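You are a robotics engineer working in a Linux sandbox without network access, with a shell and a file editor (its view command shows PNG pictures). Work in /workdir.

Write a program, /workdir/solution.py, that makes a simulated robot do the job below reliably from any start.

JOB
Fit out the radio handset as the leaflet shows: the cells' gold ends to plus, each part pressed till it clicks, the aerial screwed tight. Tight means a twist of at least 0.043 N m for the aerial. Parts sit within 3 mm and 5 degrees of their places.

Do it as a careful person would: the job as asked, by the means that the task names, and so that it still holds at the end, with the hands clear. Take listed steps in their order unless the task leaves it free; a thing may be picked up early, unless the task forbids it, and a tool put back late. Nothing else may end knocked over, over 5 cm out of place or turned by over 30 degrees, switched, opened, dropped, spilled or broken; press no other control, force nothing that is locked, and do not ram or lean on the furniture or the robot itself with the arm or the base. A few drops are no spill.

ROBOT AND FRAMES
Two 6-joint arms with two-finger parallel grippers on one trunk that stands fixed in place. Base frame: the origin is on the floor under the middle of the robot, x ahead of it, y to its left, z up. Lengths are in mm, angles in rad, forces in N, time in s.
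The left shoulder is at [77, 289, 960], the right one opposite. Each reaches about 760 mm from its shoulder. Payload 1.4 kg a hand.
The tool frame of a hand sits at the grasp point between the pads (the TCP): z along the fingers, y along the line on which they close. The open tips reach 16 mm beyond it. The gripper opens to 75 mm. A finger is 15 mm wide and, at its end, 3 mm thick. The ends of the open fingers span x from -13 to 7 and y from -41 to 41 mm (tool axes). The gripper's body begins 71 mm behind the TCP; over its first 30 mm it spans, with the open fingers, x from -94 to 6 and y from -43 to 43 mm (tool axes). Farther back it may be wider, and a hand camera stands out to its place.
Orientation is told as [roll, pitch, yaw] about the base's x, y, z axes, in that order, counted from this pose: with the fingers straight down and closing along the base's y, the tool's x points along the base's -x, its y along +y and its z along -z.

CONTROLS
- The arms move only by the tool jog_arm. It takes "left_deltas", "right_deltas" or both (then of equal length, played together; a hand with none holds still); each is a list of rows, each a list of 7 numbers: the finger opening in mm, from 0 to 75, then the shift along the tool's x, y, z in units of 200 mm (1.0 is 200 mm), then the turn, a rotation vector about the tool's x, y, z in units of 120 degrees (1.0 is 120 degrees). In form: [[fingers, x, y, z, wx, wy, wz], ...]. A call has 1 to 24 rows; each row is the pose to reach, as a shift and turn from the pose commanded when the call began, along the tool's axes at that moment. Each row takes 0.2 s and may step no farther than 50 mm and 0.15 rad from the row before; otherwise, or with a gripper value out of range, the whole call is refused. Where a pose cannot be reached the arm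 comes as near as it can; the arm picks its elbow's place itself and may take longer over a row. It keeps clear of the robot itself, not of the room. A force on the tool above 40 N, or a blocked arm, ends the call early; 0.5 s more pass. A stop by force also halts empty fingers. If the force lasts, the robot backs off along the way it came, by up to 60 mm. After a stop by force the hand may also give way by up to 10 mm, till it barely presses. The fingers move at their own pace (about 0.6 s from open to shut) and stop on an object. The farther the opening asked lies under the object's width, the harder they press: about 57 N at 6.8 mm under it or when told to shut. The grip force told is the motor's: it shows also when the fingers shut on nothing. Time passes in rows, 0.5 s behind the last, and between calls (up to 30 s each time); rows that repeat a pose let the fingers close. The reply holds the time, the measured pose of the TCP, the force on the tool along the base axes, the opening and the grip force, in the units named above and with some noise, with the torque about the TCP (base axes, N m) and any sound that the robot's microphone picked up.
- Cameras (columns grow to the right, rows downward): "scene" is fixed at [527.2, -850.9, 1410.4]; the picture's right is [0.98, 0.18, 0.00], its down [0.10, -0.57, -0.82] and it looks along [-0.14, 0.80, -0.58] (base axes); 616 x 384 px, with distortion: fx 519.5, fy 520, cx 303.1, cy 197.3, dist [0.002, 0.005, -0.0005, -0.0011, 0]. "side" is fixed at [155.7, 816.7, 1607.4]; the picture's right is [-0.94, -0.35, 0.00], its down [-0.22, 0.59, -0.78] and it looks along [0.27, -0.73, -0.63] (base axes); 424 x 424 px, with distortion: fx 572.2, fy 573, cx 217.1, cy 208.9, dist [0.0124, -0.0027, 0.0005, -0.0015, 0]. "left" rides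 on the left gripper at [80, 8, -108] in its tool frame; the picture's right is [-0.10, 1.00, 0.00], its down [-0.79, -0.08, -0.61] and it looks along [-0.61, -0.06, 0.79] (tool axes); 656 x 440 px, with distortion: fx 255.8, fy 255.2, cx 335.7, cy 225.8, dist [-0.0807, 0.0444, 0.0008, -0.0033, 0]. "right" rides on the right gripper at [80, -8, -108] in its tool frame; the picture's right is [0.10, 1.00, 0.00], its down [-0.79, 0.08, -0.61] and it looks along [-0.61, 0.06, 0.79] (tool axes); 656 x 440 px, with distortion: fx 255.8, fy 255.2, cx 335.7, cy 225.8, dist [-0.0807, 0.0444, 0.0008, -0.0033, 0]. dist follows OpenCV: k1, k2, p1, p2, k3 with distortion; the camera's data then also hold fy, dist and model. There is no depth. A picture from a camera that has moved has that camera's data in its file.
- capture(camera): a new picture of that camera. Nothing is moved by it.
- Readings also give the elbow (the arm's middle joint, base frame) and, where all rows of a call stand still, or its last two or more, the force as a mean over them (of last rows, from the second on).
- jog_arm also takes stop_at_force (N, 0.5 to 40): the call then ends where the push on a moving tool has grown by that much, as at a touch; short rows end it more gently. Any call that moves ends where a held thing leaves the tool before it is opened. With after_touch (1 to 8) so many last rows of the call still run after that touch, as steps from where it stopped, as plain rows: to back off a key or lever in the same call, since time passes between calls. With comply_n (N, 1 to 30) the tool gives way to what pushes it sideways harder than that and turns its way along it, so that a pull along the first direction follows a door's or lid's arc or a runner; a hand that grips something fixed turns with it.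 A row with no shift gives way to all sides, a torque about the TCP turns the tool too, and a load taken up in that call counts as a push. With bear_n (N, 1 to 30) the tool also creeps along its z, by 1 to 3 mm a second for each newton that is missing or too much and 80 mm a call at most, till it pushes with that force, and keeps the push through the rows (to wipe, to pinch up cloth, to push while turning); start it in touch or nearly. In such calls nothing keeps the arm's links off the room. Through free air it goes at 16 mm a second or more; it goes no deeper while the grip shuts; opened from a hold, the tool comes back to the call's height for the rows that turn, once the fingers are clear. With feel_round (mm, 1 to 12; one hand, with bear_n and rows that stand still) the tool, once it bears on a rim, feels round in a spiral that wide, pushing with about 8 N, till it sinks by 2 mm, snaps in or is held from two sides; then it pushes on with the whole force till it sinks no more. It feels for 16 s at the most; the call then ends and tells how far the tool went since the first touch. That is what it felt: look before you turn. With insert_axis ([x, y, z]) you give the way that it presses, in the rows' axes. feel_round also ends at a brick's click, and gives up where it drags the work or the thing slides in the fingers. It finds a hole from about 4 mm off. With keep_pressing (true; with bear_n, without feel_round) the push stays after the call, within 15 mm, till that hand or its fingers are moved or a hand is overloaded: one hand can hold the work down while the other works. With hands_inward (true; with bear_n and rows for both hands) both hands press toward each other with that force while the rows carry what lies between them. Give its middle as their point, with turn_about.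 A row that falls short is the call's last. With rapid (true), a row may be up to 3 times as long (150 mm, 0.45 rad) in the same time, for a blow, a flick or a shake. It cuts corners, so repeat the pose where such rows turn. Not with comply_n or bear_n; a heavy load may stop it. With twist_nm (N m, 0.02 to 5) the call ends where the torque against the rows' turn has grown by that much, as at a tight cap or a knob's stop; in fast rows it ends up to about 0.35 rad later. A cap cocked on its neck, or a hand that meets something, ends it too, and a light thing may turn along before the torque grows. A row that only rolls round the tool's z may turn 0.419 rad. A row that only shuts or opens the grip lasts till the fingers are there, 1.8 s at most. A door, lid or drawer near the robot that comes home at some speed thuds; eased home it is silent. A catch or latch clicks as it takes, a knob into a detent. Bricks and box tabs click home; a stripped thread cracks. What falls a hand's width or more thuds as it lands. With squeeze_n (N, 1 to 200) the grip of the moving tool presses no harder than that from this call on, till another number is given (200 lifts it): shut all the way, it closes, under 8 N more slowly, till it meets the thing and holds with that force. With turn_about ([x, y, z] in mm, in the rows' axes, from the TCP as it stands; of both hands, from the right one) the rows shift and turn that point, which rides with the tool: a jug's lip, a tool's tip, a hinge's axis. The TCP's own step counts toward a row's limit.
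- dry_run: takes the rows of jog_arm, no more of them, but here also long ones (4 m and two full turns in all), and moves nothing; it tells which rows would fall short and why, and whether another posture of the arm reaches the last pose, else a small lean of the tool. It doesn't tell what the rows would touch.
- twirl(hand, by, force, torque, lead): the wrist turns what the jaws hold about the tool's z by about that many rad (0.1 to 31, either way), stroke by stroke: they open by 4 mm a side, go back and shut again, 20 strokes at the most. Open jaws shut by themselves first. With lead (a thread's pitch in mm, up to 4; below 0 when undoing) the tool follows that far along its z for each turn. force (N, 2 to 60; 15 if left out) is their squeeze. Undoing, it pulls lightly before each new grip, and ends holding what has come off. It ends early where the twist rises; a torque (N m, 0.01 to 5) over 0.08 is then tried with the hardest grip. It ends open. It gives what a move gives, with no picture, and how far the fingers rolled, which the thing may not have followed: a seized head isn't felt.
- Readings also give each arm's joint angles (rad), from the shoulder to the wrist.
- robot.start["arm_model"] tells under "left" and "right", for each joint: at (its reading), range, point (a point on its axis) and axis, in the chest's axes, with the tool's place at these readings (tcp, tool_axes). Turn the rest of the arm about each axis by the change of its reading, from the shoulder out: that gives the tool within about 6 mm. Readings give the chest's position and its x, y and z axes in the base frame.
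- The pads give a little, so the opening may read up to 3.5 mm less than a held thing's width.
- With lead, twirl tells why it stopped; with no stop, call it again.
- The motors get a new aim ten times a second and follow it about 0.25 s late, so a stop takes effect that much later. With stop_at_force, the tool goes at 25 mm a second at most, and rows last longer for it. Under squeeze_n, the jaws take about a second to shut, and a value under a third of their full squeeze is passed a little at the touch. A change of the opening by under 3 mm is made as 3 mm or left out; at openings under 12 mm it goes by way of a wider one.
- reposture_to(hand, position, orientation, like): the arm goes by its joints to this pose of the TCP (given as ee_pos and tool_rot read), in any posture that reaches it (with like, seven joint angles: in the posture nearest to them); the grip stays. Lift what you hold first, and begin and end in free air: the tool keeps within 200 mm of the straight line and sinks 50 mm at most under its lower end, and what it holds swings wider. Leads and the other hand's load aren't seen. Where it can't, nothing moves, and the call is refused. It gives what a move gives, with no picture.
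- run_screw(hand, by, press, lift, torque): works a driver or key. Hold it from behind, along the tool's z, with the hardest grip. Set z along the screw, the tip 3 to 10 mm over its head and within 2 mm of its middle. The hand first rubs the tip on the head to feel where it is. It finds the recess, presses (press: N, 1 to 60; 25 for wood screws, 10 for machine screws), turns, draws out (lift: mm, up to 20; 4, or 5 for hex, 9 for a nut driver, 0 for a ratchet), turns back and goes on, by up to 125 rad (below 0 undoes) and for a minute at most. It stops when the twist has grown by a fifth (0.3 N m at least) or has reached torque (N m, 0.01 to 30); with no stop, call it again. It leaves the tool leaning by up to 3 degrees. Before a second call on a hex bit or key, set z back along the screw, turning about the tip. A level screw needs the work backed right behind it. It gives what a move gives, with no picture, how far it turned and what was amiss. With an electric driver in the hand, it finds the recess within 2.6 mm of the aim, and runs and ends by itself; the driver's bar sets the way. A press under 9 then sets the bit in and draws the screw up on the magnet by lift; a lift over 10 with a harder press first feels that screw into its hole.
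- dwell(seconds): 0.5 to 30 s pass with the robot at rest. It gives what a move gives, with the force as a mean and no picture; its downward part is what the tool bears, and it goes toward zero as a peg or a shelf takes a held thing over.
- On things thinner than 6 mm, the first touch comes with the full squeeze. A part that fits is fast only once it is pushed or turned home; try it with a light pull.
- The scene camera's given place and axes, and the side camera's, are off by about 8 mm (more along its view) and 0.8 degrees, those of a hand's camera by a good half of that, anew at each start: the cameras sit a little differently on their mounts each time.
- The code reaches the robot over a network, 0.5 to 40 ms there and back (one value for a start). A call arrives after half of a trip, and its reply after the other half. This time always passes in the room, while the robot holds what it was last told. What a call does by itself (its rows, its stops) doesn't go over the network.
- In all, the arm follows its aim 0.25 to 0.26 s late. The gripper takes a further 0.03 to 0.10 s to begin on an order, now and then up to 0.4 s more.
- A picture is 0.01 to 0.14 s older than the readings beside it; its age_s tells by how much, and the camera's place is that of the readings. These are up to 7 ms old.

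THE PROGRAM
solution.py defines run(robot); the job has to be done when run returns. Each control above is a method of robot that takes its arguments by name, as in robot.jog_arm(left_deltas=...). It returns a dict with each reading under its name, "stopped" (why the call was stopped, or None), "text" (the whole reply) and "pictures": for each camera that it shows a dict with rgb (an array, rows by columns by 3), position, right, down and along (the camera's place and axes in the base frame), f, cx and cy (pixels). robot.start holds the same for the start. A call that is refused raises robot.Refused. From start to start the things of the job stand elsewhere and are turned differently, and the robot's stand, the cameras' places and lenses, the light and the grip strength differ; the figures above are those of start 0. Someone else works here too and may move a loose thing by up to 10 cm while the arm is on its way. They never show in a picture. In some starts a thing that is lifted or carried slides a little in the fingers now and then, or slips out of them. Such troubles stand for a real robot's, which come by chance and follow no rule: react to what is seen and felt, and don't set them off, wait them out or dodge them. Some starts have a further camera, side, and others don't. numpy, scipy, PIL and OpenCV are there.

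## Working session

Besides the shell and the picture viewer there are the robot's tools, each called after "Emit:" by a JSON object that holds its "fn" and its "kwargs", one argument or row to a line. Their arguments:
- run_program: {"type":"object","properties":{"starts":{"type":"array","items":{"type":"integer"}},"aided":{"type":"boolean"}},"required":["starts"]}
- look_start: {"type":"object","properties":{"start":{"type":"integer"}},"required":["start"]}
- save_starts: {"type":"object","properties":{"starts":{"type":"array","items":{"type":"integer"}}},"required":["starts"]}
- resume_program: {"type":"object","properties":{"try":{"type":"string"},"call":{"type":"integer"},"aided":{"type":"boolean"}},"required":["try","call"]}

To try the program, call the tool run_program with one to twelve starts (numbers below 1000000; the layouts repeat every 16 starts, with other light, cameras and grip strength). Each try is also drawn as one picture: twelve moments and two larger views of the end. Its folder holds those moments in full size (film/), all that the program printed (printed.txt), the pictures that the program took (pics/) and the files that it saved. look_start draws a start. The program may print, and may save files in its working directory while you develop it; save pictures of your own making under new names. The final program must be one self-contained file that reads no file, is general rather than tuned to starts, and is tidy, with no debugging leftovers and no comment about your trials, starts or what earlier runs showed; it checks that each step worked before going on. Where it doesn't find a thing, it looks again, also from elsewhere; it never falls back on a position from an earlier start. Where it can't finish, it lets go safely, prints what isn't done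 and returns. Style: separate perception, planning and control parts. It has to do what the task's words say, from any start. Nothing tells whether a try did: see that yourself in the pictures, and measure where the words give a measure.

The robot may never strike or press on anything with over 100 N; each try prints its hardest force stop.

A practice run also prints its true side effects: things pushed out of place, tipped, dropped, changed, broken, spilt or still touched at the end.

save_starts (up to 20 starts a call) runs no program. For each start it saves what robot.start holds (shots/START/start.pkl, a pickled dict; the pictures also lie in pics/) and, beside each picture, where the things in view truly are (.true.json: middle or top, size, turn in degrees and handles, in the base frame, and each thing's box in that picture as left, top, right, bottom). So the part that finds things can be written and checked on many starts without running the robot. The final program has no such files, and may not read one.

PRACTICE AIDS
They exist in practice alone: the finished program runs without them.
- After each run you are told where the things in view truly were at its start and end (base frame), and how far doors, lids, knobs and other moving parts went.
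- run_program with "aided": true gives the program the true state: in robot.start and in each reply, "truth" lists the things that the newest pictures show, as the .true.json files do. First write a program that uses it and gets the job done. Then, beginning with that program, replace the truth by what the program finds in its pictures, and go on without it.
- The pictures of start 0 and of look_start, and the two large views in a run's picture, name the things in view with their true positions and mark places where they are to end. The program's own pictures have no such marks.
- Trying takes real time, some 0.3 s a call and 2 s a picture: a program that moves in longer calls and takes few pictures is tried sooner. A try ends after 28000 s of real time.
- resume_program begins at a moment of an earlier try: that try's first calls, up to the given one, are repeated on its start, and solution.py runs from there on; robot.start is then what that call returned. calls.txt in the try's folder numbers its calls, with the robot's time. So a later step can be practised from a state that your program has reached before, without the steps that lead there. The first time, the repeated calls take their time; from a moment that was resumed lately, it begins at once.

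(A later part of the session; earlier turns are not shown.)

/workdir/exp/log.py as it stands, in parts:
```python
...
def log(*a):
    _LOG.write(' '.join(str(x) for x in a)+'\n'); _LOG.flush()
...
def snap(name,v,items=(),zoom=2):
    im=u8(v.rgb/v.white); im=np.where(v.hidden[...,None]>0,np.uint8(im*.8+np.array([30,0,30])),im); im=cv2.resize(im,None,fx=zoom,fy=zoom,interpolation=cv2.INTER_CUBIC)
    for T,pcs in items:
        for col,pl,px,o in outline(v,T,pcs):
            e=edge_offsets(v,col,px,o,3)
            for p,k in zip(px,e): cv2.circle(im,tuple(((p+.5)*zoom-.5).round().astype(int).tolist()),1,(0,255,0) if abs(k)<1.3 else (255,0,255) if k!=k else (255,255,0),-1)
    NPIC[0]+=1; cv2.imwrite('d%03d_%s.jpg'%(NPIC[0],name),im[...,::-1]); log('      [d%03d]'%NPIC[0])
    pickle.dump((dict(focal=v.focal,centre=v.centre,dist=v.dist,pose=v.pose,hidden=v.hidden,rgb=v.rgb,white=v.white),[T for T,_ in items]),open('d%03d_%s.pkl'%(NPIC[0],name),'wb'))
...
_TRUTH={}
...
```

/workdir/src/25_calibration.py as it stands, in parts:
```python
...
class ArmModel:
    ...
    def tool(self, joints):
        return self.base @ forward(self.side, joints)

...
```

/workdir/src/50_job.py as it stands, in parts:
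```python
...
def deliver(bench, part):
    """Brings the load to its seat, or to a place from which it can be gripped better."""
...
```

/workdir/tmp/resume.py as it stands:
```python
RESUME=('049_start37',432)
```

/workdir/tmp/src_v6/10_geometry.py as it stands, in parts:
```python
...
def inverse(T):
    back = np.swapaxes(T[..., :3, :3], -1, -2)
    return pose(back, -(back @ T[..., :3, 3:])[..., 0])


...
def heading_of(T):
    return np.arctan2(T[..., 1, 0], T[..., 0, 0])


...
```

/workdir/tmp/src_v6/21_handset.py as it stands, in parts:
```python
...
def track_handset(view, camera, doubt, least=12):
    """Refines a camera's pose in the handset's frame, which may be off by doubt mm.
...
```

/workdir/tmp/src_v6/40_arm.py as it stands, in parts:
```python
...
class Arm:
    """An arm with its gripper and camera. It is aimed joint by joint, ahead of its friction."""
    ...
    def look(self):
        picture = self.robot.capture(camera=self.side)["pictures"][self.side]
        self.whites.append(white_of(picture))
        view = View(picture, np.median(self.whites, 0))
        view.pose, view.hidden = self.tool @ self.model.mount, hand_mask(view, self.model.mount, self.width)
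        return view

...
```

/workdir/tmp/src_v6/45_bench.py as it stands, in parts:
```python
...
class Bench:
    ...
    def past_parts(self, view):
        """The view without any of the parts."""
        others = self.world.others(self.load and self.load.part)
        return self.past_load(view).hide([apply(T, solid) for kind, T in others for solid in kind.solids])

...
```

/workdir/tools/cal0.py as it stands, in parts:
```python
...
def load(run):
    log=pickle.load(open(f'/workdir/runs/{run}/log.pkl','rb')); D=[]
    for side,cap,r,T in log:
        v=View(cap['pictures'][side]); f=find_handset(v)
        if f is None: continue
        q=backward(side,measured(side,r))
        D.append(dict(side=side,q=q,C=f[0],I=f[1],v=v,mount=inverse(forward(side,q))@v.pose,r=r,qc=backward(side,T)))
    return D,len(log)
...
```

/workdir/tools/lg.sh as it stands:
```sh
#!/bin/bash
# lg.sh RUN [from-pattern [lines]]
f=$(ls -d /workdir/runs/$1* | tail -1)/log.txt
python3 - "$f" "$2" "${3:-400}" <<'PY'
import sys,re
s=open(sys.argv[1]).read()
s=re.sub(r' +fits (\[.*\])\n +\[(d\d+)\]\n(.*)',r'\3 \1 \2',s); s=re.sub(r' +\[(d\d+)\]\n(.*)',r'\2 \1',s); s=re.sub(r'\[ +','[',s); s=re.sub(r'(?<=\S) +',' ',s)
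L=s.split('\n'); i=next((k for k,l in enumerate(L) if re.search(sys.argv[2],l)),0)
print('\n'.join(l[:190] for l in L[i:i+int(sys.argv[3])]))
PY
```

```bash
cd /workdir && cat tools/ins.py; python3 tools/ins.py knob 047 049 052 053 | tail -100 | cut -c1-200
```

```text
import glob,re,sys,numpy as np
np.set_printoptions(precision=1,suppress=True,linewidth=200)
rows=[]
for d in sorted(sum((glob.glob('/workdir/runs/%s*'%r) for r in sys.argv[2:]),[])):
    try: L=open(d+'/log.txt').read().split('\n')
    except OSError: continue
    cur=None
    for l in L:
        m=re.match(r'  deliver (.*) seat lean (\S+)',l)
        if m: name,lean=m[1],m[2]
        v=[np.array(x.split(),float) for x in re.findall(r'\[([-\d. ]+)\]',l)]
        w=l.split()
        if not w: continue
        if w[0]=='trimmed': cur=dict(run=d[-12:],name=name,lean=lean,tr=v,res='miss',pr=[]); rows.append(cur)
        elif cur and w[0] in('lowered','sunk'): cur[w[0]]=v; cur['res']='CLICK' if 'snap' in l else cur['res']
        elif cur and w[0] in('10','16','22','28') and ' w ' in l: cur['pr'].append(v[0][2]); cur['res']='CLICK' if 'snap' in l else 'pressed'
        elif w[0] in('poke','screw','take','TROUBLE','FITTED'): cur=None
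for r in sorted((r for r in rows if sys.argv[1] in r['name'] and 'sunk' in r),key=lambda r:r['sunk'][0][2]):
    print(r['run'],r['lean'].rjust(3),r['lowered'][0],r['lowered'][2][2],r['sunk'][0],r['sunk'][2][2],np.array(r['pr']),r['res'])
053_start219  23 [-0.9  0.4  8.5] 2.7 [-2.2  0.1 -0.1] 4.7 [-1.4 -3.4 -7.2] CLICK
/047_start60   0 [-0.3 -0.7  6.3] 1.0 [ 0.4 -0.6  0. ] 4.4 [-0.5 -1.7 -3.5] CLICK
049_start134  38 [0.2 0.5 8.7] 2.8 [ 0.4 -1.  -0. ] 3.2 [-2.1 -5.  -9.7] CLICK
052_start216  -7 [ 0.1 -0.3  8.6] 0.9 [-0.3  0.2  0.1] 3.3 [-0.9 -2.4 -5.3] CLICK
053_start227  38 [0.  0.2 9. ] 2.6 [ 1.7 -1.1  0.1] 2.6 [-1.5 -4.6] CLICK
/047_start21  23 [0.7 0.8 8.8] 2.6 [-1.9  1.4  0.2] 2.9 [-1.4 -3.9] CLICK
/047_start23  -0 [-0.5  0.1  8. ] 0.5 [-0.6 -0.   0.2] 3.1 [-0.9 -3. ] CLICK
/049_start37  23 [-0.1  0.   6.5] -0.8 [-1.   0.6  0.2] 2.1 [-1.4 -3.8] CLICK
053_start218  23 [ 0.2 -0.1  8.4] 0.9 [ 0.1 -0.9  0.2] 3.0 [-1.2 -2.7 -5.3] CLICK
053_start230  38 [0.5 0.  8.8] 1.5 [-0.7 -0.3  0.2] 2.5 [ -2.2  -4.6  -8.7 -14.1] CLICK
/049_start34  30 [-0.6  0.3  8.4] 1.0 [ 0.2 -0.2  0.3] 2.3 [-1.1 -2.8 -6.7] CLICK
052_start217  -0 [ 0.6 -1.2  3.1] -0.9 [-0.7 -0.1  0.3] 5.9 [-1.5 -3.1 -5.2 -8.9] CLICK
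052_start211  39 [-0.3 -0.3  8.9] 2.9 [ 0.4 -1.4  0.4] 2.4 [-1.2 -3.4 -7.6] CLICK
053_start219   8 [ 0.  -0.2  8.6] 1.1 [ 0.1 -0.6  0.4] 4.6 [-0.  -1.  -2.7] CLICK
053_start222   8 [-0.4 -0.8  6.6] 0.9 [ 0.  -0.3  0.4] 3.0 [-1.  -3.4] CLICK
053_start226  30 [0.2 0.4 9. ] 1.2 [ 0.4 -0.7  0.4] 3.7 [-1.1 -3.7] CLICK
/047_start21  23 [0.5 0.6 8.9] 2.7 [-0.1 -0.3  0.5] 3.0 [-0.8 -2.  -6. ] CLICK
/047_start24  -7 [-0.  -0.4  7.7] 0.9 [-0.3  0.1  0.5] 4.5 [-0.8 -2.  -4.8] CLICK
/049_start40  23 [-0.2  0.3  5.9] 0.1 [-1.6 -0.4  0.5] 2.1 [-1.4 -3.1 -6.1] CLICK
052_start213  23 [0.7 0.2 8.7] -0.2 [0.1 0.3 0.5] 1.5 [-1.2 -2.9 -5.8] CLICK
053_start223  30 [0.6 0.  8.1] -0.4 [ 0.4 -0.4  0.5] 2.9 [ -1.3  -3.6  -6.6 -15.2] CLICK
/049_start40  -8 [-0.1 -0.4  8.8] 2.1 [ 0.  -0.4  0.6] 3.6 [-0.7 -2.9] CLICK
052_start209  -0 [ 0.1 -0.7  8.7] 1.2 [ 0.3 -0.2  0.6] 2.5 [-0.4 -2.  -4.3] CLICK
052_start210  30 [0.5 0.5 9.1] 1.6 [0.1 0.  0.6] 3.0 [-1.  -2.6 -5.6] CLICK
/049_start36  -0 [-1.4  0.1  4.7] 1.2 [-1.  -0.5  0.7] 3.0 [-1.3 -2.8 -4.9 -8.1] CLICK
/047_start24  23 [-0.2 -0.1  3.9] 0.4 [0.6 0.9 0.8] 2.7 [-1.3 -3.2 -6.6] CLICK
049_start118  38 [-0.   0.7  8.5] 2.0 [-1.8 -1.2  0.8] 2.2 [ -2.4  -5.   -8.8 -15. ] CLICK
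052_start212   7 [-0.4  1.7  4.9] -0.4 [-0.1  1.4  0.8] 4.5 [-0.5 -2.1 -4.8] CLICK
053_start228   0 [-0.1  0.5  8.4] 1.3 [-0.1  0.4  0.8] 3.5 [-0.8 -2.6 -5.4 -8.4] CLICK
/049_start33  -8 [-0.2 -0.8  6.5] 0.0 [-1.  -0.7  0.9] 2.0 [-1.3 -3.3 -6.6] CLICK
052_start210   7 [0.4 0.8 5.8] 0.3 [1.9 0.4 0.9] 2.6 [-0.1 -1.6] CLICK
053_start221   8 [-0.1 -0.9  6.3] 0.0 [-0.4 -0.8  0.9] 3.9 [-0.1 -1.4 -3.8] CLICK
052_start209  -8 [-0.1 -0.9  7.7] 0.2 [-0.1  0.1  1. ] 3.4 [-1.1 -4.1] CLICK
049_start118  22 [0.9 0.6 9.6] 1.4 [1.1 0.7 1.1] 4.0 [-0.5 -2.6 -5.5] CLICK
/049_start39   7 [-0.3 -1.   6.1] 1.4 [-0.8 -0.4  1.1] 2.6 [-0.  -1.  -3.1] CLICK
053_start223  -0 [0.6 0.2 6.7] 0.5 [0.9 1.1 1.1] 3.7 [ 0. -1. -3.] CLICK
/047_start23  -7 [ 0.6 -0.8  5.9] 0.7 [ 0.4 -0.4  1.2] 3.8 [-0.7 -2.9] CLICK
/049_start86 -15 [ 0.1 -0.  10.3] 2.4 [-0.8  0.4  1.2] 4.7 [-1.  -3.9] CLICK
052_start216  23 [-0.5 -0.4  9.1] 0.8 [-0.5 -0.5  1.2] 3.7 [-0.6 -2.5 -6.1] CLICK
053_start222  22 [-0.7 -1.1  4.3] 1.2 [-0.2 -0.6  1.2] 1.9 [-0.9 -3.3 -7.3] CLICK
053_start226   7 [0.2 0.2 8.6] 1.3 [-0.4  1.1  1.2] 4.4 [ 0.4 -0.7 -1.6 -4.3] CLICK
049_start134  22 [0.7 1.9 3.2] 0.2 [1.2 0.8 1.3] 4.3 [-0.2 -2.4 -5.7] CLICK
/049_start39  -7 [-0.2 -1.3  1. ] 0.5 [ 1.6 -1.7  1.3] 2.7 [-0.9 -2.3 -5.6] CLICK
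052_start214 -15 [-0.8  1.2  8.1] 0.3 [-1.1  0.5  1.3] 3.4 [-1.1 -3.2 -6.4] CLICK
052_start217  31 [0.4 0.3 9.2] 2.2 [0.4 0.3 1.3] 4.0 [-0.3 -3.1] CLICK
053_start230 -15 [-0.3  0.9  4.5] 1.1 [-1.3  0.6  1.3] 4.0 [-1.3 -3.1 -7.1] CLICK
/049_start34   7 [0.4 0.7 6.5] 1.4 [0.8 0.8 1.4] 3.4 [ 0.7 -0.2 -1.8] CLICK
052_start215  -7 [ 0.7 -0.6  9. ] 1.8 [ 1.3 -0.6  1.4] 7.1 [-0.  -1.8 -4.5] CLICK
/049_start48  -0 [-1.1  0.2  5.7] 0.6 [ 0.1 -0.1  1.5] 3.1 [ 0.4 -0.6 -1.7 -5.5] CLICK
052_start215   0 [ 0.7 -1.2  7.5] 0.4 [ 0.7 -0.5  1.5] 5.1 [ 0.4 -1.6] CLICK
053_start218  22 [0.5 0.5 9.3] 1.9 [ 0.8 -1.2  1.5] 3.0 [-0.6 -2.1 -6.4] CLICK
052_start213  22 [ 1.2 -0.2  7.7] 0.4 [ 1.  -0.2  1.6] 3.5 [-0.3 -2.4] CLICK
053_start221   7 [-1.2 -0.7  6.4] 0.9 [-0.7 -1.1  1.6] 5.1 [ 0.5 -1.5 -3.3] CLICK
/049_start48  30 [-0.4 -0.2  8.4] 1.1 [-0.1 -0.8  1.7] 3.4 [-0.1 -1.9 -6.1] CLICK
052_start212  30 [0.6 0.3 7.4] -0.4 [ 2.6 -1.   1.8] 2.3 [ -3.9  -7.  -10.8] CLICK
052_start208   8 [-1.7 -0.7  4.7] 0.1 [-1.2 -0.7  1.9] 5.2 [ 1.2  0.2 -1.9] CLICK
/049_start36  31 [-0.2  0.4  7.9] 1.5 [ 1.9 -0.6  2.5] 2.2 [ -3.4  -6.7 -10.8] CLICK
052_start208  30 [-1.6 -1.   8.2] 1.3 [-1.7 -1.3  2.6] 3.5 [ 0.5 -1.4 -5.3] CLICK
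053_start228  30 [0.7 0.1 7.5] 1.2 [ 3.6 -2.2  2.7] 2.2 [ -3.5  -6.7 -10.3 -15.5] CLICK
/047_start20  30 [-0.2  0.2  7.8] 0.2 [ 2.6 -1.   2.9] 2.8 [ -3.4  -6.6 -11.9] CLICK
052_start208  30 [ 0.5  0.3 10.6] 2.9 [5.4 4.7 3.2] 1.9 [] miss
053_start220  30 [ 1.8 -1.9  5.6] 1.7 [ 2.  -2.5  4.2] 11.1 [ 4.1  2.9  1.4 -2.4] pressed
/047_start60  30 [-1.2 -1.   7. ] 1.8 [-0.5 -1.3  5.6] 12.6 [] miss
/047_start60  30 [-3.2 -0.3  7.2] 2.1 [-2.2 -0.5  5.7] 12.7 [] miss
/047_start60  30 [-0.1 -0.8  7. ] 1.9 [ 0.9 -1.3  5.7] 13.0 [] miss
/047_start60  30 [-0.  -1.4  7.1] 2.2 [ 1.6 -1.5  5.8] 11.2 [] miss
/047_start60  30 [1.5 1.1 7.2] 2.3 [2.7 1.  5.8] 11.4 [] miss
/047_start60  30 [ 1.1 -1.3  7.5] 1.4 [ 1.9 -1.8  5.9] 11.9 [] miss
/047_start60  30 [-0.5  0.6  7.3] 2.8 [-0.3  0.2  5.9] 12.0 [] miss
/047_start60  30 [-1.2 -0.3  7.2] 2.5 [-0.3 -0.6  5.9] 12.0 [] miss
/047_start60  30 [0.2 1.5 7.1] 2.7 [0.1 1.3 5.9] 12.4 [] miss
/047_start60  30 [-2.  -3.1  7. ] 1.5 [-1.3 -3.3  5.9] 12.2 [] miss
/047_start60  30 [1.9 2.1 7.1] 1.4 [1.7 1.7 5.9] 10.8 [] miss
/047_start60  30 [1.1 0.  7.2] 2.2 [ 1.  -0.3  6. ] 11.8 [] miss
/047_start60  30 [-2.4  1.4  7.3] 2.3 [-2.1  1.4  6. ] 12.0 [] miss
/047_start60  30 [ 2.7 -0.2  7.3] 1.3 [ 2.4 -0.5  6. ] 10.9 [] miss
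053_start220   0 [ 1.3 -0.6  7.4] 1.2 [ 1.1 -0.   6.4] 7.8 [] miss
052_start212  30 [-1.   0.5  7.1] 2.5 [ 1.7 -1.5  6.5] 2.8 [] miss
053_start228  30 [-0.2  0.   8.6] 1.7 [ 0.6 -2.4  6.5] 6.5 [] miss
053_start219  23 [ 0.2 -0.1  8.5] 1.4 [ 0.1 -1.2  7.7] 9.5 [] miss
052_start211  -0 [0.7 0.1 8.7] 1.2 [0.9 0.3 8.2] 7.8 [] miss
/047_start23  -0 [-0.2 -0.7  9.4] 3.1 [ 1.2 -1.4  8.3] 7.6 [] miss
/047_start24  23 [ 1.2 -1.3  8.9] 1.5 [-0.3 -1.3  8.4] 9.6 [] miss
/049_start40  23 [ 0.7 -0.3  9.1] 1.1 [ 0.3 -0.7  8.6] 8.9 [] miss
/047_start21  23 [-0.2  0.8  9.5] 1.7 [0.6 0.6 8.7] 9.6 [] miss
/049_start37  23 [0.4 0.8 8.9] 2.4 [1.1 0.6 8.7] 8.2 [] miss
052_start214 -15 [-0.3 -0.8  9.2] 2.2 [ 0.8 -1.7  8.9] 8.8 [] miss
052_start209  -8 [-0.5 -0.2  9.6] 3.4 [0.  0.7 9. ] 9.0 [] miss
049_start118  22 [-0.2  0.5  9.9] 3.2 [-0.7 -0.2  9.1] 9.8 [] miss
052_start209  -8 [ 1.2 -0.1  9.6] 2.3 [1.8 0.6 9.1] 9.0 [] miss
052_start209  -8 [1.  1.2 9.3] 3.0 [1.  1.4 9.1] 8.7 [] miss
052_start214 -15 [0.5 0.5 9.9] 2.0 [ 1.3 -0.9  9.1] 8.8 [] miss
049_start134  22 [-0.1 -0.9  9.8] 3.0 [-0.  -1.2  9.2] 9.1 [] miss
052_start209  -8 [-0.8  0.3  9.3] 2.5 [-0.6  0.7  9.3] 8.3 [] miss
/049_start86 -15 [-0.3 -0.5 10.1] 3.2 [ 1.  -1.2  9.4] 9.1 [] miss
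049_start118  22 [-0.6 -1.1  9.8] 2.9 [-0.3 -2.   9.5] 9.4 [] miss
053_start221   7 [ 0.5  0.3 10. ] 3.0 [ 1.6 -0.   9.5] 6.6 [] miss
052_start213  22 [-0.8  1.6 10.5] 1.0 [-6.2  1.   9.7] 5.9 [] miss
052_start215   0 [-0.1 -0.  10.1] 3.2 [0.1 0.3 9.9] 9.3 [] miss
052_start208   8 [ 0.1  0.6 10.4] 3.3 [ 0.8 -0.4 10.3] 8.7 [] miss
```

```bash
cd /workdir && cat exp/log.py tools/rs.sh tools/mk.sh tools/st.py tools/pn.py; cat src/21_handset.py src/23_outline.py
```

```text
import pickle,os,re,time,sys
np.set_printoptions(precision=1,suppress=True,linewidth=190,floatmode='fixed')
_LOG=open('log.txt','w')
def log(*a):
    _LOG.write(' '.join(str(x) for x in a)+'\n'); _LOG.flush()
_print=print
def print(*a):
    log(*a)
    if not str(a[0]).startswith(' ') or 'TROUBLE' in str(a[0]) or 'look round' in str(a[0]):
        if not str(a[0]).startswith(('FITTED','calibrated')): _print(*a)
def u8(rgb): return (np.clip(rgb/1.25,0,1)**.8*255).astype(np.uint8)
NPIC=[0]
def snap(name,v,items=(),zoom=2):
    im=u8(v.rgb/v.white); im=np.where(v.hidden[...,None]>0,np.uint8(im*.8+np.array([30,0,30])),im); im=cv2.resize(im,None,fx=zoom,fy=zoom,interpolation=cv2.INTER_CUBIC)
    for T,pcs in items:
        for col,pl,px,o in outline(v,T,pcs):
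            e=edge_offsets(v,col,px,o,3)
            for p,k in zip(px,e): cv2.circle(im,tuple(((p+.5)*zoom-.5).round().astype(int).tolist()),1,(0,255,0) if abs(k)<1.3 else (255,0,255) if k!=k else (255,255,0),-1)
    NPIC[0]+=1; cv2.imwrite('d%03d_%s.jpg'%(NPIC[0],name),im[...,::-1]); log('      [d%03d]'%NPIC[0])
    pickle.dump((dict(focal=v.focal,centre=v.centre,dist=v.dist,pose=v.pose,hidden=v.hidden,rgb=v.rgb,white=v.white),[T for T,_ in items]),open('d%03d_%s.pkl'%(NPIC[0],name),'wb'))
def deg(T): v=untwist(T); return np.r_[v[:3],np.degrees(v[3:])]
def lean(T): return np.degrees(np.pi-tilt_of(T))*np.sign(-T[2,0]+1e-6)
_get_ready=Bench.get_ready
def get_ready(self):
    _get_ready(self); w=self.world
    pickle.dump(dict(H=w.handset,models={s:(a.model.told_mount,a.model.errors,a.whites) for s,a in self.arms.items()},parts=[p.pose for p in w.parts],holder=w.holder,leaflet=w.leaflet and tuple(w.leaflet),clutter=[tuple(b) for b in w.clutter],ground=w.ground),open('world.pkl','wb'))
Bench.get_ready=get_ready
_TRUTH={}
_look=Arm.look
def look(self):
    cap=self.robot.capture
    class R:
        def __getattr__(s,k): return getattr(robot,k)
        def capture(s,**k):
            r=cap(**k); _TRUTH['t']=r.get('truth') or []; return r
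    robot=self.robot; self.robot=R()
    try: return _look(self)
    finally: self.robot=robot
Arm.look=look
def tell(*names):
    t=_TRUTH.get('t',[]); t=t if isinstance(t,list) else t.get('things',[])
    s=[(x['name'][:8],x['centre'],x.get('yaw'),x.get('tilt')) for x in t if any(n in x['name'] for n in names)]
    if s: log('     T',*s)
import io
class _P(pickle.Pickler):
    def persistent_id(s,o):
        if isinstance(o,Kind): return ('k',o.name)
        if isinstance(o,type) and globals().get(o.__name__) is o and o.__module__==Kind.__module__: return ('c',o.__name__)
        if isinstance(o,Counted): return ('r',0)
        if o is X or o is Y or o is Z: return ('a',int(o.argmax()))
class _U(pickle.Unpickler):
    robot=None
    def persistent_load(s,p):
        if p[0]=='k': return next(k for k in globals().values() if isinstance(k,Kind) and k.name==p[1])
        return globals()[p[1]] if p[0]=='c' else (X,Y,Z)[p[1]] if p[0]=='a' else s.robot
class Counted:
    n=0
    def __init__(s,r): s.r=r; s.start=r.start; s.Refused=r.Refused
    def __getattr__(s,k):
        f=getattr(s.r,k)
        def call(**a):
            Counted.n+=1; return f(**a)
        return call
def save_state(bench,tag=''):
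    keep={s:a.reply for s,a in bench.arms.items()}
    for a in bench.arms.values(): a.reply={k:v for k,v in a.reply.items() if k not in('pictures','truth')}
    _P(open('s%04d.pkl'%Counted.n,'wb')).dump(bench); log('  @%d'%Counted.n,tag)
    for s,a in bench.arms.items(): a.reply=keep[s]
def load_state(f,robot=None):
    u=_U(open(f,'rb')); u.robot=robot; b=u.load()
    if not hasattr(b.world,'mishaps'): b.world.mishaps={s:[] for s in SIDES}
    for p in b.world.parts: p.__dict__.setdefault('in_way_of',None)
    b.world.__dict__.setdefault('feet',[])
    return b
_run=run
def run(robot):
    if 'RESUME' not in globals(): return _run(Counted(robot))
    robot=Counted(robot); Counted.n=RESUME[1]
    b=load_state('/workdir/runs/%s/s%04d.pkl'%RESUME,robot)
    if 'hook' in globals() and hook(b): return
    globals()['Bench']=lambda r:b; b.get_ready=lambda:None
    _save=save_state
    def save(bench,tag=''):
        del b.get_ready; k=globals()['Bench']; globals()['Bench']=type(b); _save(bench,tag); globals()['Bench']=k; b.get_ready=lambda:None
    globals()['save_state']=save
    _run(robot)
def path_report(b,path,balls):
    q=np.vstack([b.arm.joints,path]); q=np.vstack([np.linspace(a,c,12) for a,c in zip(q,q[1:])]); c,r=arm_balls(b.arm.model,q,balls)
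    g=clearance(c,r,b.world.boxes(b.load and b.load.part)); return 'gaps %d %d %d | %d'%(g[0],g.min(),g[-1],g[12:24].min())
#!/bin/bash
# rs.sh TRY CALL [extra] -> dev build that resumes
cd /workdir; echo "RESUME=('$1',$2)" > tmp/resume.py; shift; shift; tools/mk.sh dev tmp/resume.py "$@"
#!/bin/bash
# usage: mk.sh [dev [extra files...]]  -> solution.py
cd /workdir
if [ "$1" = dev ]; then shift; cat src/[0-9]*.py exp/log.py "$@" | sed 's/#D //' > solution.py
else cat src/[0-9]*.py | grep -v '#D ' > solution.py; fi
python3 -m py_compile solution.py && wc -l solution.py
import glob,os,sys
os.chdir('/workdir/tmp')
exec((str().join(open(f).read() for f in sorted(glob.glob("/workdir/src/[0-9]*.py")))).replace("#D ","" if os.environ.get("DEV") else "#D ")+open("/workdir/exp/log.py").read())
print=_print
def state(run,n=None):
    d=sorted(glob.glob(f'/workdir/runs/{run}*'))[-1]
    return load_state(sorted(glob.glob(d+'/s0*.pkl'))[0] if n is None else d+'/s%04d.pkl'%n)
def sv(name,im): cv2.imwrite('/workdir/tmp/%s.png'%name,im[...,::-1])
exec(open('/workdir/tools/st.py').read())
KINDS={'cell':CELL,'cover':COVER,'crystal':CRYSTAL,'red knob':RED_KNOB,'blue knob':BLUE_KNOB,'aerial':AERIAL}
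def loadsnap(f):
    d,Ts=pickle.load(open(f,'rb')); v=View.__new__(View); v.__dict__.update(d); v.lookalikes={}; v._tints={}; return v,Ts
if __name__=='__main__':
  for d in sorted(sum((glob.glob('/workdir/runs/%s_*'%r) for r in sys.argv[1:]),[])):
    L=open(d+'/log.txt').read().split('\n'); kind=None
    for i,l in enumerate(L):
        m=re.match(r'  take (?:first |second )?(.*) (left|right) cost',l)
        if m: kind=KINDS[m[1]]; ok=False
        if l.startswith('    part ['): ok=True
        if l=='    part None' and not ok:
            n=re.search(r'd\d+',L[i-1])[0]; v,(T,)=loadsnap(d+'/'+n+'_part.pkl'); out=[]
            for z in (0.25,0.6,1.2):
                F,match,_=fit_outline([v],kind.pieces,T,spread([5,5,z,.003,.003,5/40]),8.)
                out.append('m %.2f f %.2f d %s'%(match,filling([v],kind.pieces[:1],F[None])[0],(F-T)[:3,3]))
            print(d[-12:],n,kind.name,'vis %.2f'%visible_share(v,kind,T),'f0 %.2f'%filling([v],kind.pieces[:1],T[None])[0],*out,sep=' | ')
# ======================================================================================
# Perception: the handset. Its frame lies on the table under its middle, with x toward the
# blue stick and y toward the aerial.
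# ======================================================================================

FACE = 30.0
RINGS = {"red": np.array([-60.0, -8.0, FACE]), "blue": np.array([60.0, -8.0, FACE])}
RING_PLACES = np.array(list(RINGS.values()))
RING_RADIUS = 18.92
RING_TINT = {"red": np.float32([1.0, -0.5, -0.5]), "blue": np.float32([-0.8, -0.2, 1.0])}
# text, middle, width and height of the lettering on the face
WORDS = (("CRYSTAL", -40.16, 28.29, 30.3, 4.9), ("AERIAL", -0.28, 25.28, 26.9, 5.1),
         ("TWIN", 32.98, 40.17, 20.8, 5.9), ("STICK", 58.73, 40.21, 24.4, 5.9),
         ("DRIVE", -60.28, -35.75, 22.6, 5.4), ("TURN", 59.55, -35.80, 20.8, 5.5))
# where a letter's ink begins and ends, and where the next letter begins, in hundredths of the type's size
LETTERS = dict(A=(2, 70, 72), C=(4, 70, 72), D=(7, 68, 72), E=(7, 63, 67), I=(7, 21, 28), K=(7, 71, 72),
               L=(7, 58, 61), N=(7, 65, 72), R=(7, 70, 72), S=(3, 63, 67), T=(1, 60, 61), U=(6, 66, 72),
               V=(1, 66, 67), W=(0, 94, 94), Y=(2, 65, 67))
KERNING = dict(RY=4, TA=7)
PRINT_STEP = 0.4


def face_grid(x, y, columns, rows):
    """Points of the face in a patch of so many steps to each side of (x, y)."""
    u, v = np.meshgrid(np.arange(-columns, columns + 1), np.arange(rows, -rows - 1, -1))
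    return np.stack([x + PRINT_STEP * u, y + PRINT_STEP * v, np.full(u.shape, FACE)], -1)


@functools.cache
def lettering(text, width, height):
    """The ink of a word of this size, with a small border round it."""
    sheet, at = np.zeros((150, 100 * len(text) + 80), np.uint8), 40
    for index, letter in enumerate(text):
        glyph = cv2.putText(np.zeros((140, 160), np.uint8), letter, (20, 115), cv2.FONT_HERSHEY_SIMPLEX, 4, 255, 16)
        (left, top, wide, high), (begin, end, advance) = cv2.boundingRect(glyph), LETTERS[letter]
        sheet[40:110, at + begin:at + end] |= cv2.resize(glyph[top:top + high, left:left + wide], (end - begin, 70))
        at += advance - KERNING.get(text[index:index + 2], 0)
    left, top, wide, high = cv2.boundingRect(sheet)
    grid = face_grid(0, 0, int((width / 2 + 1.5) / PRINT_STEP), int((height / 2 + 1.2) / PRINT_STEP))
    return View.sample(cv2.GaussianBlur(np.float32(sheet / 255), (0, 0), 2.5),
                       grid[..., :2] * (wide / width, -high / height) + (left + wide / 2 - 0.5, top + high / 2 - 0.5))


def match_ink(grey, seen, pattern):
    """For each place of a pattern in a patch: how well it matches the thin dark marks where the patch is seen,
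    and the share of its ink that is seen."""
    def total(image, weights):
        return cv2.matchTemplate(image, weights, cv2.TM_CCORR)

    ground = cv2.morphologyEx(grey, cv2.MORPH_CLOSE, np.ones((9, 9), np.uint8))
    ink, ones = seen * (ground - grey), np.ones_like(pattern)
    area, marks, shown = total(seen, ones) + 1, total(ink, ones), total(seen, pattern)
    power = (total(ink ** 2, ones) - marks ** 2 / area) * (total(seen, pattern ** 2) - shown ** 2 / area)
    return (total(ink, pattern) - marks * shown / area) / np.sqrt(np.abs(power) + 1e-3), shown / pattern.sum()


def find_words(view, to_camera, reach):
    """Places on the face and pixels of the words that show, at least in part, within reach mm of where they should."""
    places, pixels, margin = [], [], int(reach / PRINT_STEP) + 2
    for text, x, y, width, height in WORDS:
        pattern = lettering(text, width, height)
        face = face_grid(x, y, pattern.shape[1] // 2 + margin, pattern.shape[0] // 2 + margin)
        grid = view.pixels(apply(to_camera, face))
        zoom = [np.linalg.norm(np.diff(grid, axis=a), axis=-1).mean() for a in (1, 0)]
        seen = np.float32(view.inside(grid, 1) & (view.sample(view.hidden, grid) == 0))
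        if min(zoom) < 0.16 or not seen[margin:-margin, margin:-margin].any():
            continue
        pattern = cv2.GaussianBlur(pattern, (0, 0), 0.8 / zoom[0], sigmaY=0.8 / zoom[1])
        pattern = cv2.morphologyEx(pattern, cv2.MORPH_TOPHAT, np.ones((9, 9), np.uint8))
        score, share = match_ink(view.colours(grid).mean(-1), seen, pattern)
        _, best, _, (column, row) = cv2.minMaxLoc(score * (share * width > 12))
        if best > max(0.6, 0.76 - 0.5 * min(zoom)) and 0 < column < 2 * margin and 0 < row < 2 * margin:
            du = column + peak_offset(*score[row, column - 1:column + 2]) - margin
            dv = row + peak_offset(*score[row - 1:row + 2, column]) - margin
            places.append(face[margin:-margin, margin:-margin][seen[margin:-margin, margin:-margin] > 0].mean(0))
            pixels.append(view.pixels(apply(to_camera, places[-1] + (du * PRINT_STEP, -dv * PRINT_STEP, 0))))
    return np.reshape(places, (-1, 3)), np.reshape(pixels, (-1, 2))


def find_ring_edges(view, to_camera, reach):
    """Places, pixels and outward directions in the picture of points on the coloured rings' rims."""
    angles = np.linspace(0, 2 * np.pi, 32, endpoint=False)
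    spokes = np.stack([np.cos(angles), np.sin(angles), 0 * angles], -1)
    radii = RING_RADIUS + np.arange(-reach - 2.4, reach + 2.5, 0.2)
    rows, found = np.arange(len(angles)), []
    for colour, middle in RINGS.items():
        grid = view.pixels(apply(to_camera, middle + spokes[:, None] * radii[:, None]))
        rgb = ndimage.gaussian_filter1d(view.colours(grid), 2.5, axis=1)
        tint, grey = rgb @ RING_TINT[colour], rgb.min(-1)
        fall = -np.gradient(tint, axis=1)
        at = 12 + fall[:, 12:-12].argmax(1)
        inner, outer = tint[rows, at - 10], tint[rows, at + 10]
        good = ((inner - outer > 0.12) & (outer < 0.5 * inner) & (grey[rows, at + 10] > 1.2 * grey[rows, at - 10])
                & (at > 12) & (at < len(radii) - 13) & view.inside(grid).all(1)
                & (view.sample(view.hidden, grid)[rows, at] == 0))
        radius = radii[at] + 0.2 * peak_offset(*(fall[rows, at + k] for k in (-1, 0, 1)))
        places = middle + RING_RADIUS * spokes
        along = view.pixels(apply(to_camera, places + np.cross(Z, spokes))) - view.pixels(apply(to_camera, places))
        found.append(np.hstack([places, view.pixels(apply(to_camera, middle + radius[:, None] * spokes)),
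                                unit(along[:, ::-1] * (1, -1))])[good])
    return np.split(np.vstack(found), (3, 5), axis=1)


def track_handset(view, camera, doubt, least=12):
    """Refines a camera's pose in the handset's frame, which may be off by doubt mm.

    Returns the pose and the information on its twist, or None if too little of the face shows:
    a point of a ring counts one toward the least that is needed, a word six."""
    prior, x = spread([2 * doubt] * 3, [doubt / 100] * 3), np.zeros(6)
    for reach in (doubt, max(doubt / 2, 2.5), 2.0, 1.5):
        to_camera = inverse(camera @ twist(x))
        words, word_pixels = find_words(view, to_camera, reach)
        rim, rim_pixels, outward = find_ring_edges(view, to_camera, reach)
        if 6 * len(words) + len(rim) < 0.75 * least:
            return None

        def residuals(xs):
            shown = view.pixels(apply(inverse(camera @ twist(xs)), np.vstack([words, rim])))
            return np.hstack([(shown[:, :len(words)] - word_pixels).reshape(len(xs), -1) / 0.25,
                              ((shown[:, len(words):] - rim_pixels) * outward).sum(-1) / 0.5])

        x, information, errors = robust_fit(residuals, x, [0.01] * 3 + [1e-4] * 3, prior)
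    words_met = (np.abs(errors[:2 * len(words)]).reshape(-1, 2).max(1) < 3).sum()
    rim_met = (np.abs(errors[2 * len(words):]) < 2).sum()
    if words_met < 1 or 6 * words_met + rim_met < max(least, 0.6 * (6 * len(words) + len(rim))):
        return None
    return camera @ twist(x), information


def ring_blobs(view, colour):
    """Middle pixels and long radii of the blobs of a colour that surround something dark."""
    mask = view.mask(colour)
    blobs = []
    for contour in cv2.findContours(mask, cv2.RETR_EXTERNAL, cv2.CHAIN_APPROX_NONE)[0]:
        hull = cv2.convexHull(contour)
        if len(hull) >= 6 and cv2.contourArea(hull) > 80:
            filled = cv2.fillConvexPoly(np.zeros_like(mask), hull, 1) > 0
            if 0.2 < mask[filled].mean() / 255 < 0.85:
                middle, axes, _ = cv2.fitEllipse(hull)
                blobs.append((middle, max(axes) / 2))
    return blobs


def find_handset(view):
    """Searches the whole picture; returns what track_handset does, for a handset that lies flat."""
    for (red, red_size), (blue, blue_size) in itertools.product(ring_blobs(view, "red"), ring_blobs(view, "blue")):
        rays = view.rays([red, blue]) @ view.pose[:3, :3].T
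        if unit(rays)[:, 2].max() > -0.25:
            continue
        rays /= -rays[:, 2:]
        span = rays[1] - rays[0]
        rays *= np.linalg.norm(RINGS["blue"] - RINGS["red"]) / max(np.linalg.norm(span), 1e-6)
        radii = np.array([red_size, blue_size]) * (rays @ view.pose[:3, 2]) / view.focal[0]
        if (np.abs(np.log(radii / RING_RADIUS)) > 0.45).any():
            continue
        handset = (pose(position=view.pose[:3, 3] + rays[0]) @ turn(Z, np.arctan2(span[1], span[0]))
                   @ pose(position=-RINGS["red"]))
        found = track_handset(view, inverse(handset) @ view.pose, 7.0, 26)
        if found and tilt_of(view.pose @ inverse(found[0])) < 0.2:
            return found
    return None


# ======================================================================================
# Perception: outlines of the parts
# ======================================================================================

def lathe(*rings):
    """Points of a round solid about z, from the heights and radii of its rings."""
    angles = np.linspace(0, 2 * np.pi, 28, endpoint=False)
    return np.vstack([np.stack([r * np.cos(angles), r * np.sin(angles), np.full(len(angles), z)], -1)
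                      for z, r in rings])


def block(*spans):
    """Corners of a box from its span along each axis."""
    return np.array(list(itertools.product(*spans)), float)


def outline(view, T, pieces):
    """Points on the visible edges of convex pieces at pose T; a piece without a colour only hides others.

    Yields for each stretch its colour, the points in the part's frame, their pixels, and the directions in
    the picture in which the colour ends."""
    shown = [view.project(apply(T, points)) for _, points in pieces]
    corners = [cv2.convexHull(p.astype(np.float32), returnPoints=False)[:, 0] for p in shown]
    distances = [np.linalg.norm(apply(T, points.mean(0)) - view.pose[:3, 3]) for _, points in pieces]
    for index, (colour, points) in enumerate(pieces):
        if colour is None:
            continue
        ring = np.append(corners[index], corners[index][0])
        sides = np.diff(shown[index][ring], axis=0)
        run = np.append(0, np.cumsum(np.linalg.norm(sides, axis=1)))
        count = int(np.clip(run[-1] / 2, 12, 80))
        at = (np.arange(count) + 0.5) * run[-1] / count
        places = np.stack([np.interp(at, run, points[ring, k]) for k in range(3)], -1)
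        outward = unit(sides[np.clip(np.searchsorted(run, at) - 1, 0, len(sides) - 1)][:, ::-1] * (1, -1))
        pixels = view.project(apply(T, places))
        stretches = [[colour, 1, np.ones(count, bool)]]
        for other, (other_colour, _) in enumerate(pieces):
            if other != index:
                hull = shown[other][corners[other]].astype(np.float32)
                depth = np.array([cv2.pointPolygonTest(hull, p, True) for p in (pixels + 1.5 * outward).tolist()])
                stretches[0][2] &= depth < -1
                if other_colour not in (None, colour) and distances[other] > distances[index]:
                    stretches.append([other_colour, -1, depth > 2.5])
        for shade, sign, keep in stretches:
            keep = keep & view.inside(pixels, 4) & (view.sample(view.blind_to(shade), pixels[None])[0] == 0)
            if keep.any():
                yield shade, places[keep], pixels[keep], sign * outward[keep]


def edge_offsets(view, colour, pixels, outward, reach):
    """How far out from each pixel a patch of this colour ends; NaN where it does not nearby."""
    steps = np.arange(-reach - 2.5, reach + 2.6, 0.5)
    like = view.likeness(colour, pixels[:, None] + outward[:, None] * steps[:, None])
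    fall = (like[:, :-8] + like[:, 2:-6] - like[:, 6:-2] - like[:, 8:]) / 2
    ends = (fall[:, 1:-1] > 0.2) & (fall[:, 1:-1] >= np.maximum(fall[:, :-2], fall[:, 2:]))
    middles = steps[5:-5]
    offsets, found = middles[(ends * fall[:, 1:-1] / (1 + (middles / reach) ** 2)).argmax(1)], ends.any(1)
    window = np.linspace(-2.5, 2.5, 11)
    for _ in range(3):
        rgb = view.colours(pixels[:, None] + outward[:, None] * (offsets[:, None] + window)[..., None])
        beyond = rgb[:, -2:].mean(1, keepdims=True)
        contrast = rgb[:, :2].mean(1, keepdims=True) - beyond
        strength = np.maximum((contrast ** 2).sum(-1), 1e-6)
        share = np.clip(((rgb - beyond) * contrast).sum(-1) / strength, 0, 1)
        offsets = offsets + 5.5 * (share.mean(1) - 0.5)
    return np.where(found & (strength[:, 0] > 0.03), offsets, np.nan)


def fit_outline(views, pieces, guess, prior, reach, slack=0.01):
    """Moves a part from a guessed pose till its outline meets the edges in the views.

    prior is the information on a twist in the axes of the views' frame, about the part's origin;
    reach is how many mm the guess may be off, slack by how many the views may disagree. Returns
    the pose, the share of the outline that met an edge less the share that lies within a larger
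    patch, and the information gained."""
    anchor = pose(position=guess[:3, 3])
    zooms = [view.focal[0] / np.linalg.norm(view.pose[:3, 3] - guess[:3, 3]) for view in views]
    # each view has a shift of its own, and a swelling of its outlines
    prior = linalg.block_diag(prior, spread(*[(slack * zoom, slack * zoom, 0.4) for zoom in zooms]))

    def moved(xs):
        return anchor @ twist(xs[..., :6]) @ inverse(anchor) @ guess

    x = np.zeros(len(prior))
    for millimetres in (reach, reach / 2, 1.5, 1.0):
        edges, sought, spilt = [], 0, 0
        for index, (view, zoom) in enumerate(zip(views, zooms)):
            own = slice(6 + 3 * index, 8 + 3 * index)
            for colour, places, pixels, outward in outline(view, moved(x), pieces):
                pixels = pixels + x[own]
                offsets = edge_offsets(view, colour, pixels, outward, np.ceil(max(2.0, millimetres * zoom)))
                good = ~np.isnan(offsets)
                edges.append((view, own, places[good], (pixels + offsets[:, None] * outward)[good], outward[good]))
                sought += len(good)
                spilt += (view.sample(view.mask(colour), (pixels + 3 * outward)[None])[0][~good] > 127).sum()
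        if sum(len(edge[2]) for edge in edges) < 8:
            return guess, 0.0, np.zeros((6, 6))

        def residuals(xs):
            poses = moved(xs)
            return np.hstack([((view.project(apply(poses, places)) + xs[:, None, own] - pixels) * outward).sum(-1)
                              + xs[:, None, own.stop] for view, own, places, pixels, outward in edges]) / 0.6

        steps = [0.01] * 3 + [1e-4] * 3 + [0.01] * (len(x) - 6)
        x, information, errors = robust_fit(residuals, x, steps, prior, rounds=3)
    match = ((np.abs(errors) < 2.1).sum() - spilt) / sought
    return moved(x), match, information[:6, :6]
```

```bash
cd /workdir && tools/lg.sh 053_start220 '@330' 40; grep -h calibrated runs/05[23]*/log.txt runs/047_start60/log.txt runs/*start{12,28,44}/log.txt
```

```text
  @330 
  deliver blue knob seat lean 30 [289.6 59.5 809.5] cost 1
      path gaps 40 25 37 | 25
      path lag [10 -27 14 9 -14 -11] 0.39
    held False [0.0 -0.1 0.0] [0.0 -0.1 0.0] w 16.7 [1.0, 0.84, 0.84, 0.84] d040
    handset moved [0.1 -0.1 0.8 0.0 -0.2 0.1]
    held False [-0.0 -0.0 -0.0] [0.0 0.0 -0.0] w 16.7 [1.0, 0.84, 0.84, 0.84] d041
    handset moved [0.7 -0.7 -1.0 -0.1 -0.1 -0.1]
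        trim [-1.2 -0.8] 6.6 [3, 4]
        trim [-0.4 0.1] 7.0 [3, 4]
        trim [0.3 -0.4] 6.6 [3, 4]
        trim [-1.0 1.2] 7.3 [3, 4]
        trim [-1.0 -0.2] 6.8 [3, 4]
        trim [0.6 0.1] 6.9 [3, 4]
        trim [-0.7 0.7] 7.1 [3, 4]
        trim [0.6 0.7] 6.8 [3, 4]
        trim [1.1 0.2] 6.4 [3, 4]
        trim [0.4 0.4] 6.4 [3, 4]
    trimmed [-0.2 3.3 16.3] [-0.1 0.1 -0.2] [-1.1 1.0 0.5] w 16.7 
    lowered [1.8 -1.9 5.6] [-2.0 -0.5 -0.2] [-2.1 1.3 1.7] w 16.7 
    sunk [2.0 -2.5 4.2] [-2.1 -0.5 -0.3] [-1.7 3.1 11.1] w 16.7 
    try [0.0 0.0] sight [0.8 0.6] height 4.2
    10 [1.7 -3.6 4.1] [-2.3 -0.4 -0.2] [-1.3 1.8 11.6] w 16.7 
    16 [2.6 -4.2 2.9] [-2.5 -0.4 -0.4] [0.6 1.4 18.0] w 16.7 
    22 [4.6 -7.0 1.4] [-3.0 -0.6 -0.6] [0.1 1.3 21.6] w 16.7 
    28 [5.1 -10.3 -2.4] [-3.9 -0.8 -0.5] [-0.3 0.1 25.5] w 16.7 
  @357 
  poke blue knob left 0.0 lean 0
      path gaps 30 27 34 | 27
      path lag [3 15 -17 12 15 10] 0.36
      path gaps 31 31 34 | 31
      path lag [-8 -31 -8 -6 3 -5] 0.46
    handset moved [-1.6 1.1 1.8 0.2 0.2 0.0]
        trim [-0.5 1.4] 9.5 [3, 4]
        trim [-0.7 1.2] 9.6 [3, 4]
        trim [-0.2 -0.0] 9.9 [3, 4]
    8 [2.0 1.5 -9.0] [-1.0 -0.1 2.6] 
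  @369 
  poke blue knob left 0.0 lean 0
      path gaps 24 24 34 | 24
calibrated 18 misfit 0.79 [513.4 -41.5 739.4] -15.077570705287881 [True, True]
calibrated 16 misfit 0.80 [520.6 121.0 738.6] -147.79995445770487 [True, True]
calibrated 19 misfit 0.80 [476.9 -78.7 737.2] 148.75195001781128 [True, True]
calibrated 20 misfit 0.84 [481.7 114.1 740.7] 7.757586547245202 [True, True]
calibrated 22 misfit 0.87 [478.5 -10.3 739.0] 1.5547334844051315 [True, True]
calibrated 16 misfit 0.63 [519.8 -72.8 738.0] 138.43955161613468 [True, True]
calibrated 25 misfit 0.99 [529.4 129.5 738.6] 90.35613445644151 [True, True]
calibrated 23 misfit 0.86 [474.4  35.5 740.5] -89.73814636021923 [True, True]
calibrated 22 misfit 0.91 [431.9  51.8 740.1] -86.10220343553856 [True, True]
calibrated 19 misfit 1.09 [491.2 -34.3 738.4] -174.551374081967 [True, True]
calibrated 17 misfit 0.68 [515.4 -99.2 738.2] 137.01467626005254 [True, True]
calibrated 21 misfit 0.95 [440.0  96.5 740.0] 178.5410218548411 [True, True]
calibrated 18 misfit 0.71 [343.5  84.2 740.0] -146.57052324080138 [True, True]
calibrated 22 misfit 0.72 [454.8 110.2 739.8] -89.87099350058051 [True, True]
calibrated 22 misfit 0.79 [466.7   9.1 738.7] -79.43487622503125 [True, True]
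calibrated 17 misfit 0.94 [539.3  68.0 739.5] 171.65523657502925 [True, True]
calibrated 21 misfit 0.94 [476.5 -78.4 737.6] 148.684195500282 [True, True]
calibrated 20 misfit 0.81 [482.2 114.1 740.7] 7.826036629027163 [True, True]
calibrated 21 misfit 0.75 [479.4 -10.5 740.5] 1.4821632937164084 [True, True]
calibrated 24 misfit 0.93 [529.3 129.4 737.1] 90.30161200347536 [True, True]
calibrated 18 misfit 0.88 [341.9  84.0 739.8] -146.52143800616741 [True, True]
calibrated 18 misfit 0.83 [331.0  90.7 741.9] -145.4014856540229 [True, True]
calibrated 18 misfit 0.85 [343.6  84.0 740.5] -146.67208613533737 [True, True]
calibrated 17 misfit 0.79 [343.6  84.3 740.5] -146.52554304510343 [True, True]
```

```bash
cd /workdir && cat > tmp/h.py <<'E'

def hook(b):
    sh=type(b).see_handset
    def see(self,view,doubt):
        w=self.world; v=self.past_parts(view)
        f=track_handset(v,inverse(w.handset)@v.pose,max(doubt,3.0))
        r=sh(self,view,doubt)
        if self.load:
            K=self.arm.tool@self.load.held
            log('   BELIEF knob',K[:3,3],'handset',w.handset[:3,3],'%.2f'%np.degrees(heading_of(w.handset)),'rel',(inverse(w.handset)@K)[:3,3],'vision',f and (f[0]@inverse(self.arm.model.mount)@self.load.held)[:3,3])
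            log('   T',_TRUTH['t'])
            snap('hs',v)
        return r
    type(b).see_handset=see
    ins=Arm.push
    def push(self,*a,**k):
        self.look(); log('   BELIEF', (self.tool@HELD[0].held)[:3,3]); log('   T',_TRUTH['t']); raise SystemExit
    HELD=[b.load]
    Arm.push=push
    try: deliver(b,b.load.part)
    except SystemExit: pass
    return True
E
tools/rs.sh 053_start220 330 tmp/h.py
```

```text
2603 solution.py
```

Emit:
{"fn": "resume_program", "kwargs": {
  "try": "053_start220",
  "call": 330,
  "aided": true
}}

```text
start 220: the program ran to its end; ended at 680 s after 15 calls; force stops 0; side effects: hs blue is still touched; picture: runs/054_start220/film.png
truly, at the start (base frame, mm): radio handset middle [345.0, 84.0, 767.0], turned -147.0 degrees; green cell middle [466.0, -95.0, 747.0], turned 112.0 degrees; green cell middle [300.0, -202.0, 747.0], turned -60.0 degrees; cell cover middle [521.0, 26.0, 752.0], turned -53.0 degrees; crystal middle [550.0, 187.0, 744.0], turned -166.0 degrees; red stick knob middle [538.0, 143.0, 750.0], turned 30.0 degrees; blue stick knob middle [620.0, 81.0, 750.0], turned 153.0 degrees; aerial middle [293.0, -89.0, 798.0], turned -137.0 degrees; cell holder middle [257.0, -51.0, 750.0], turned -137.0 degrees; black two-by-two sloped brick middle [127.0, -163.0, 752.0], turned 49.0 degrees; black two-by-two sloped brick middle [180.0, -216.0, 752.0], turned 52.0 degrees; red two-by-two sloped brick middle [233.0, -269.0, 752.0], turned -135.0 degrees; red two-by-two sloped brick middle [117.0, -279.0, 752.0], turned 47.0 degrees; grey two-by-four building plate middle [170.0, -332.0, 745.0], turned -127.0 degrees; leaflet middle [614.0, -150.0, 873.0], turned -137.0 degrees
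truly, at the end (base frame, mm): radio handset middle [344.0, 84.0, 767.0], turned -147.0 degrees; green cell middle [324.0, 114.0, 781.0], turned -149.0 degrees; green cell middle [341.0, 89.0, 781.0], turned -148.0 degrees; cell cover middle [332.0, 101.0, 782.0], turned 34.0 degrees; crystal middle [400.0, 72.0, 782.0], turned 33.0 degrees; red stick knob middle [390.0, 124.0, 794.0], turned -46.0 degrees; blue stick knob middle [290.0, 65.0, 804.0], turned 68.0 degrees; aerial middle [293.0, -89.0, 798.0], turned -137.0 degrees; cell holder middle [257.0, -51.0, 750.0], turned -137.0 degrees; black two-by-two sloped brick middle [127.0, -163.0, 752.0], turned 49.0 degrees; black two-by-two sloped brick middle [180.0, -216.0, 752.0], turned 52.0 degrees; red two-by-two sloped brick middle [233.0, -269.0, 752.0], turned -135.0 degrees; grey two-by-four building plate middle [170.0, -332.0, 745.0], turned -127.0 degrees; leaflet middle [614.0, -150.0, 873.0], turned -137.0 degrees; leaflet middle [201.0, -568.0, 873.0], turned -135.0 degrees; red two-by-two sloped brick middle [117.0, -279.0, 752.0], turned 47.0 degrees
```

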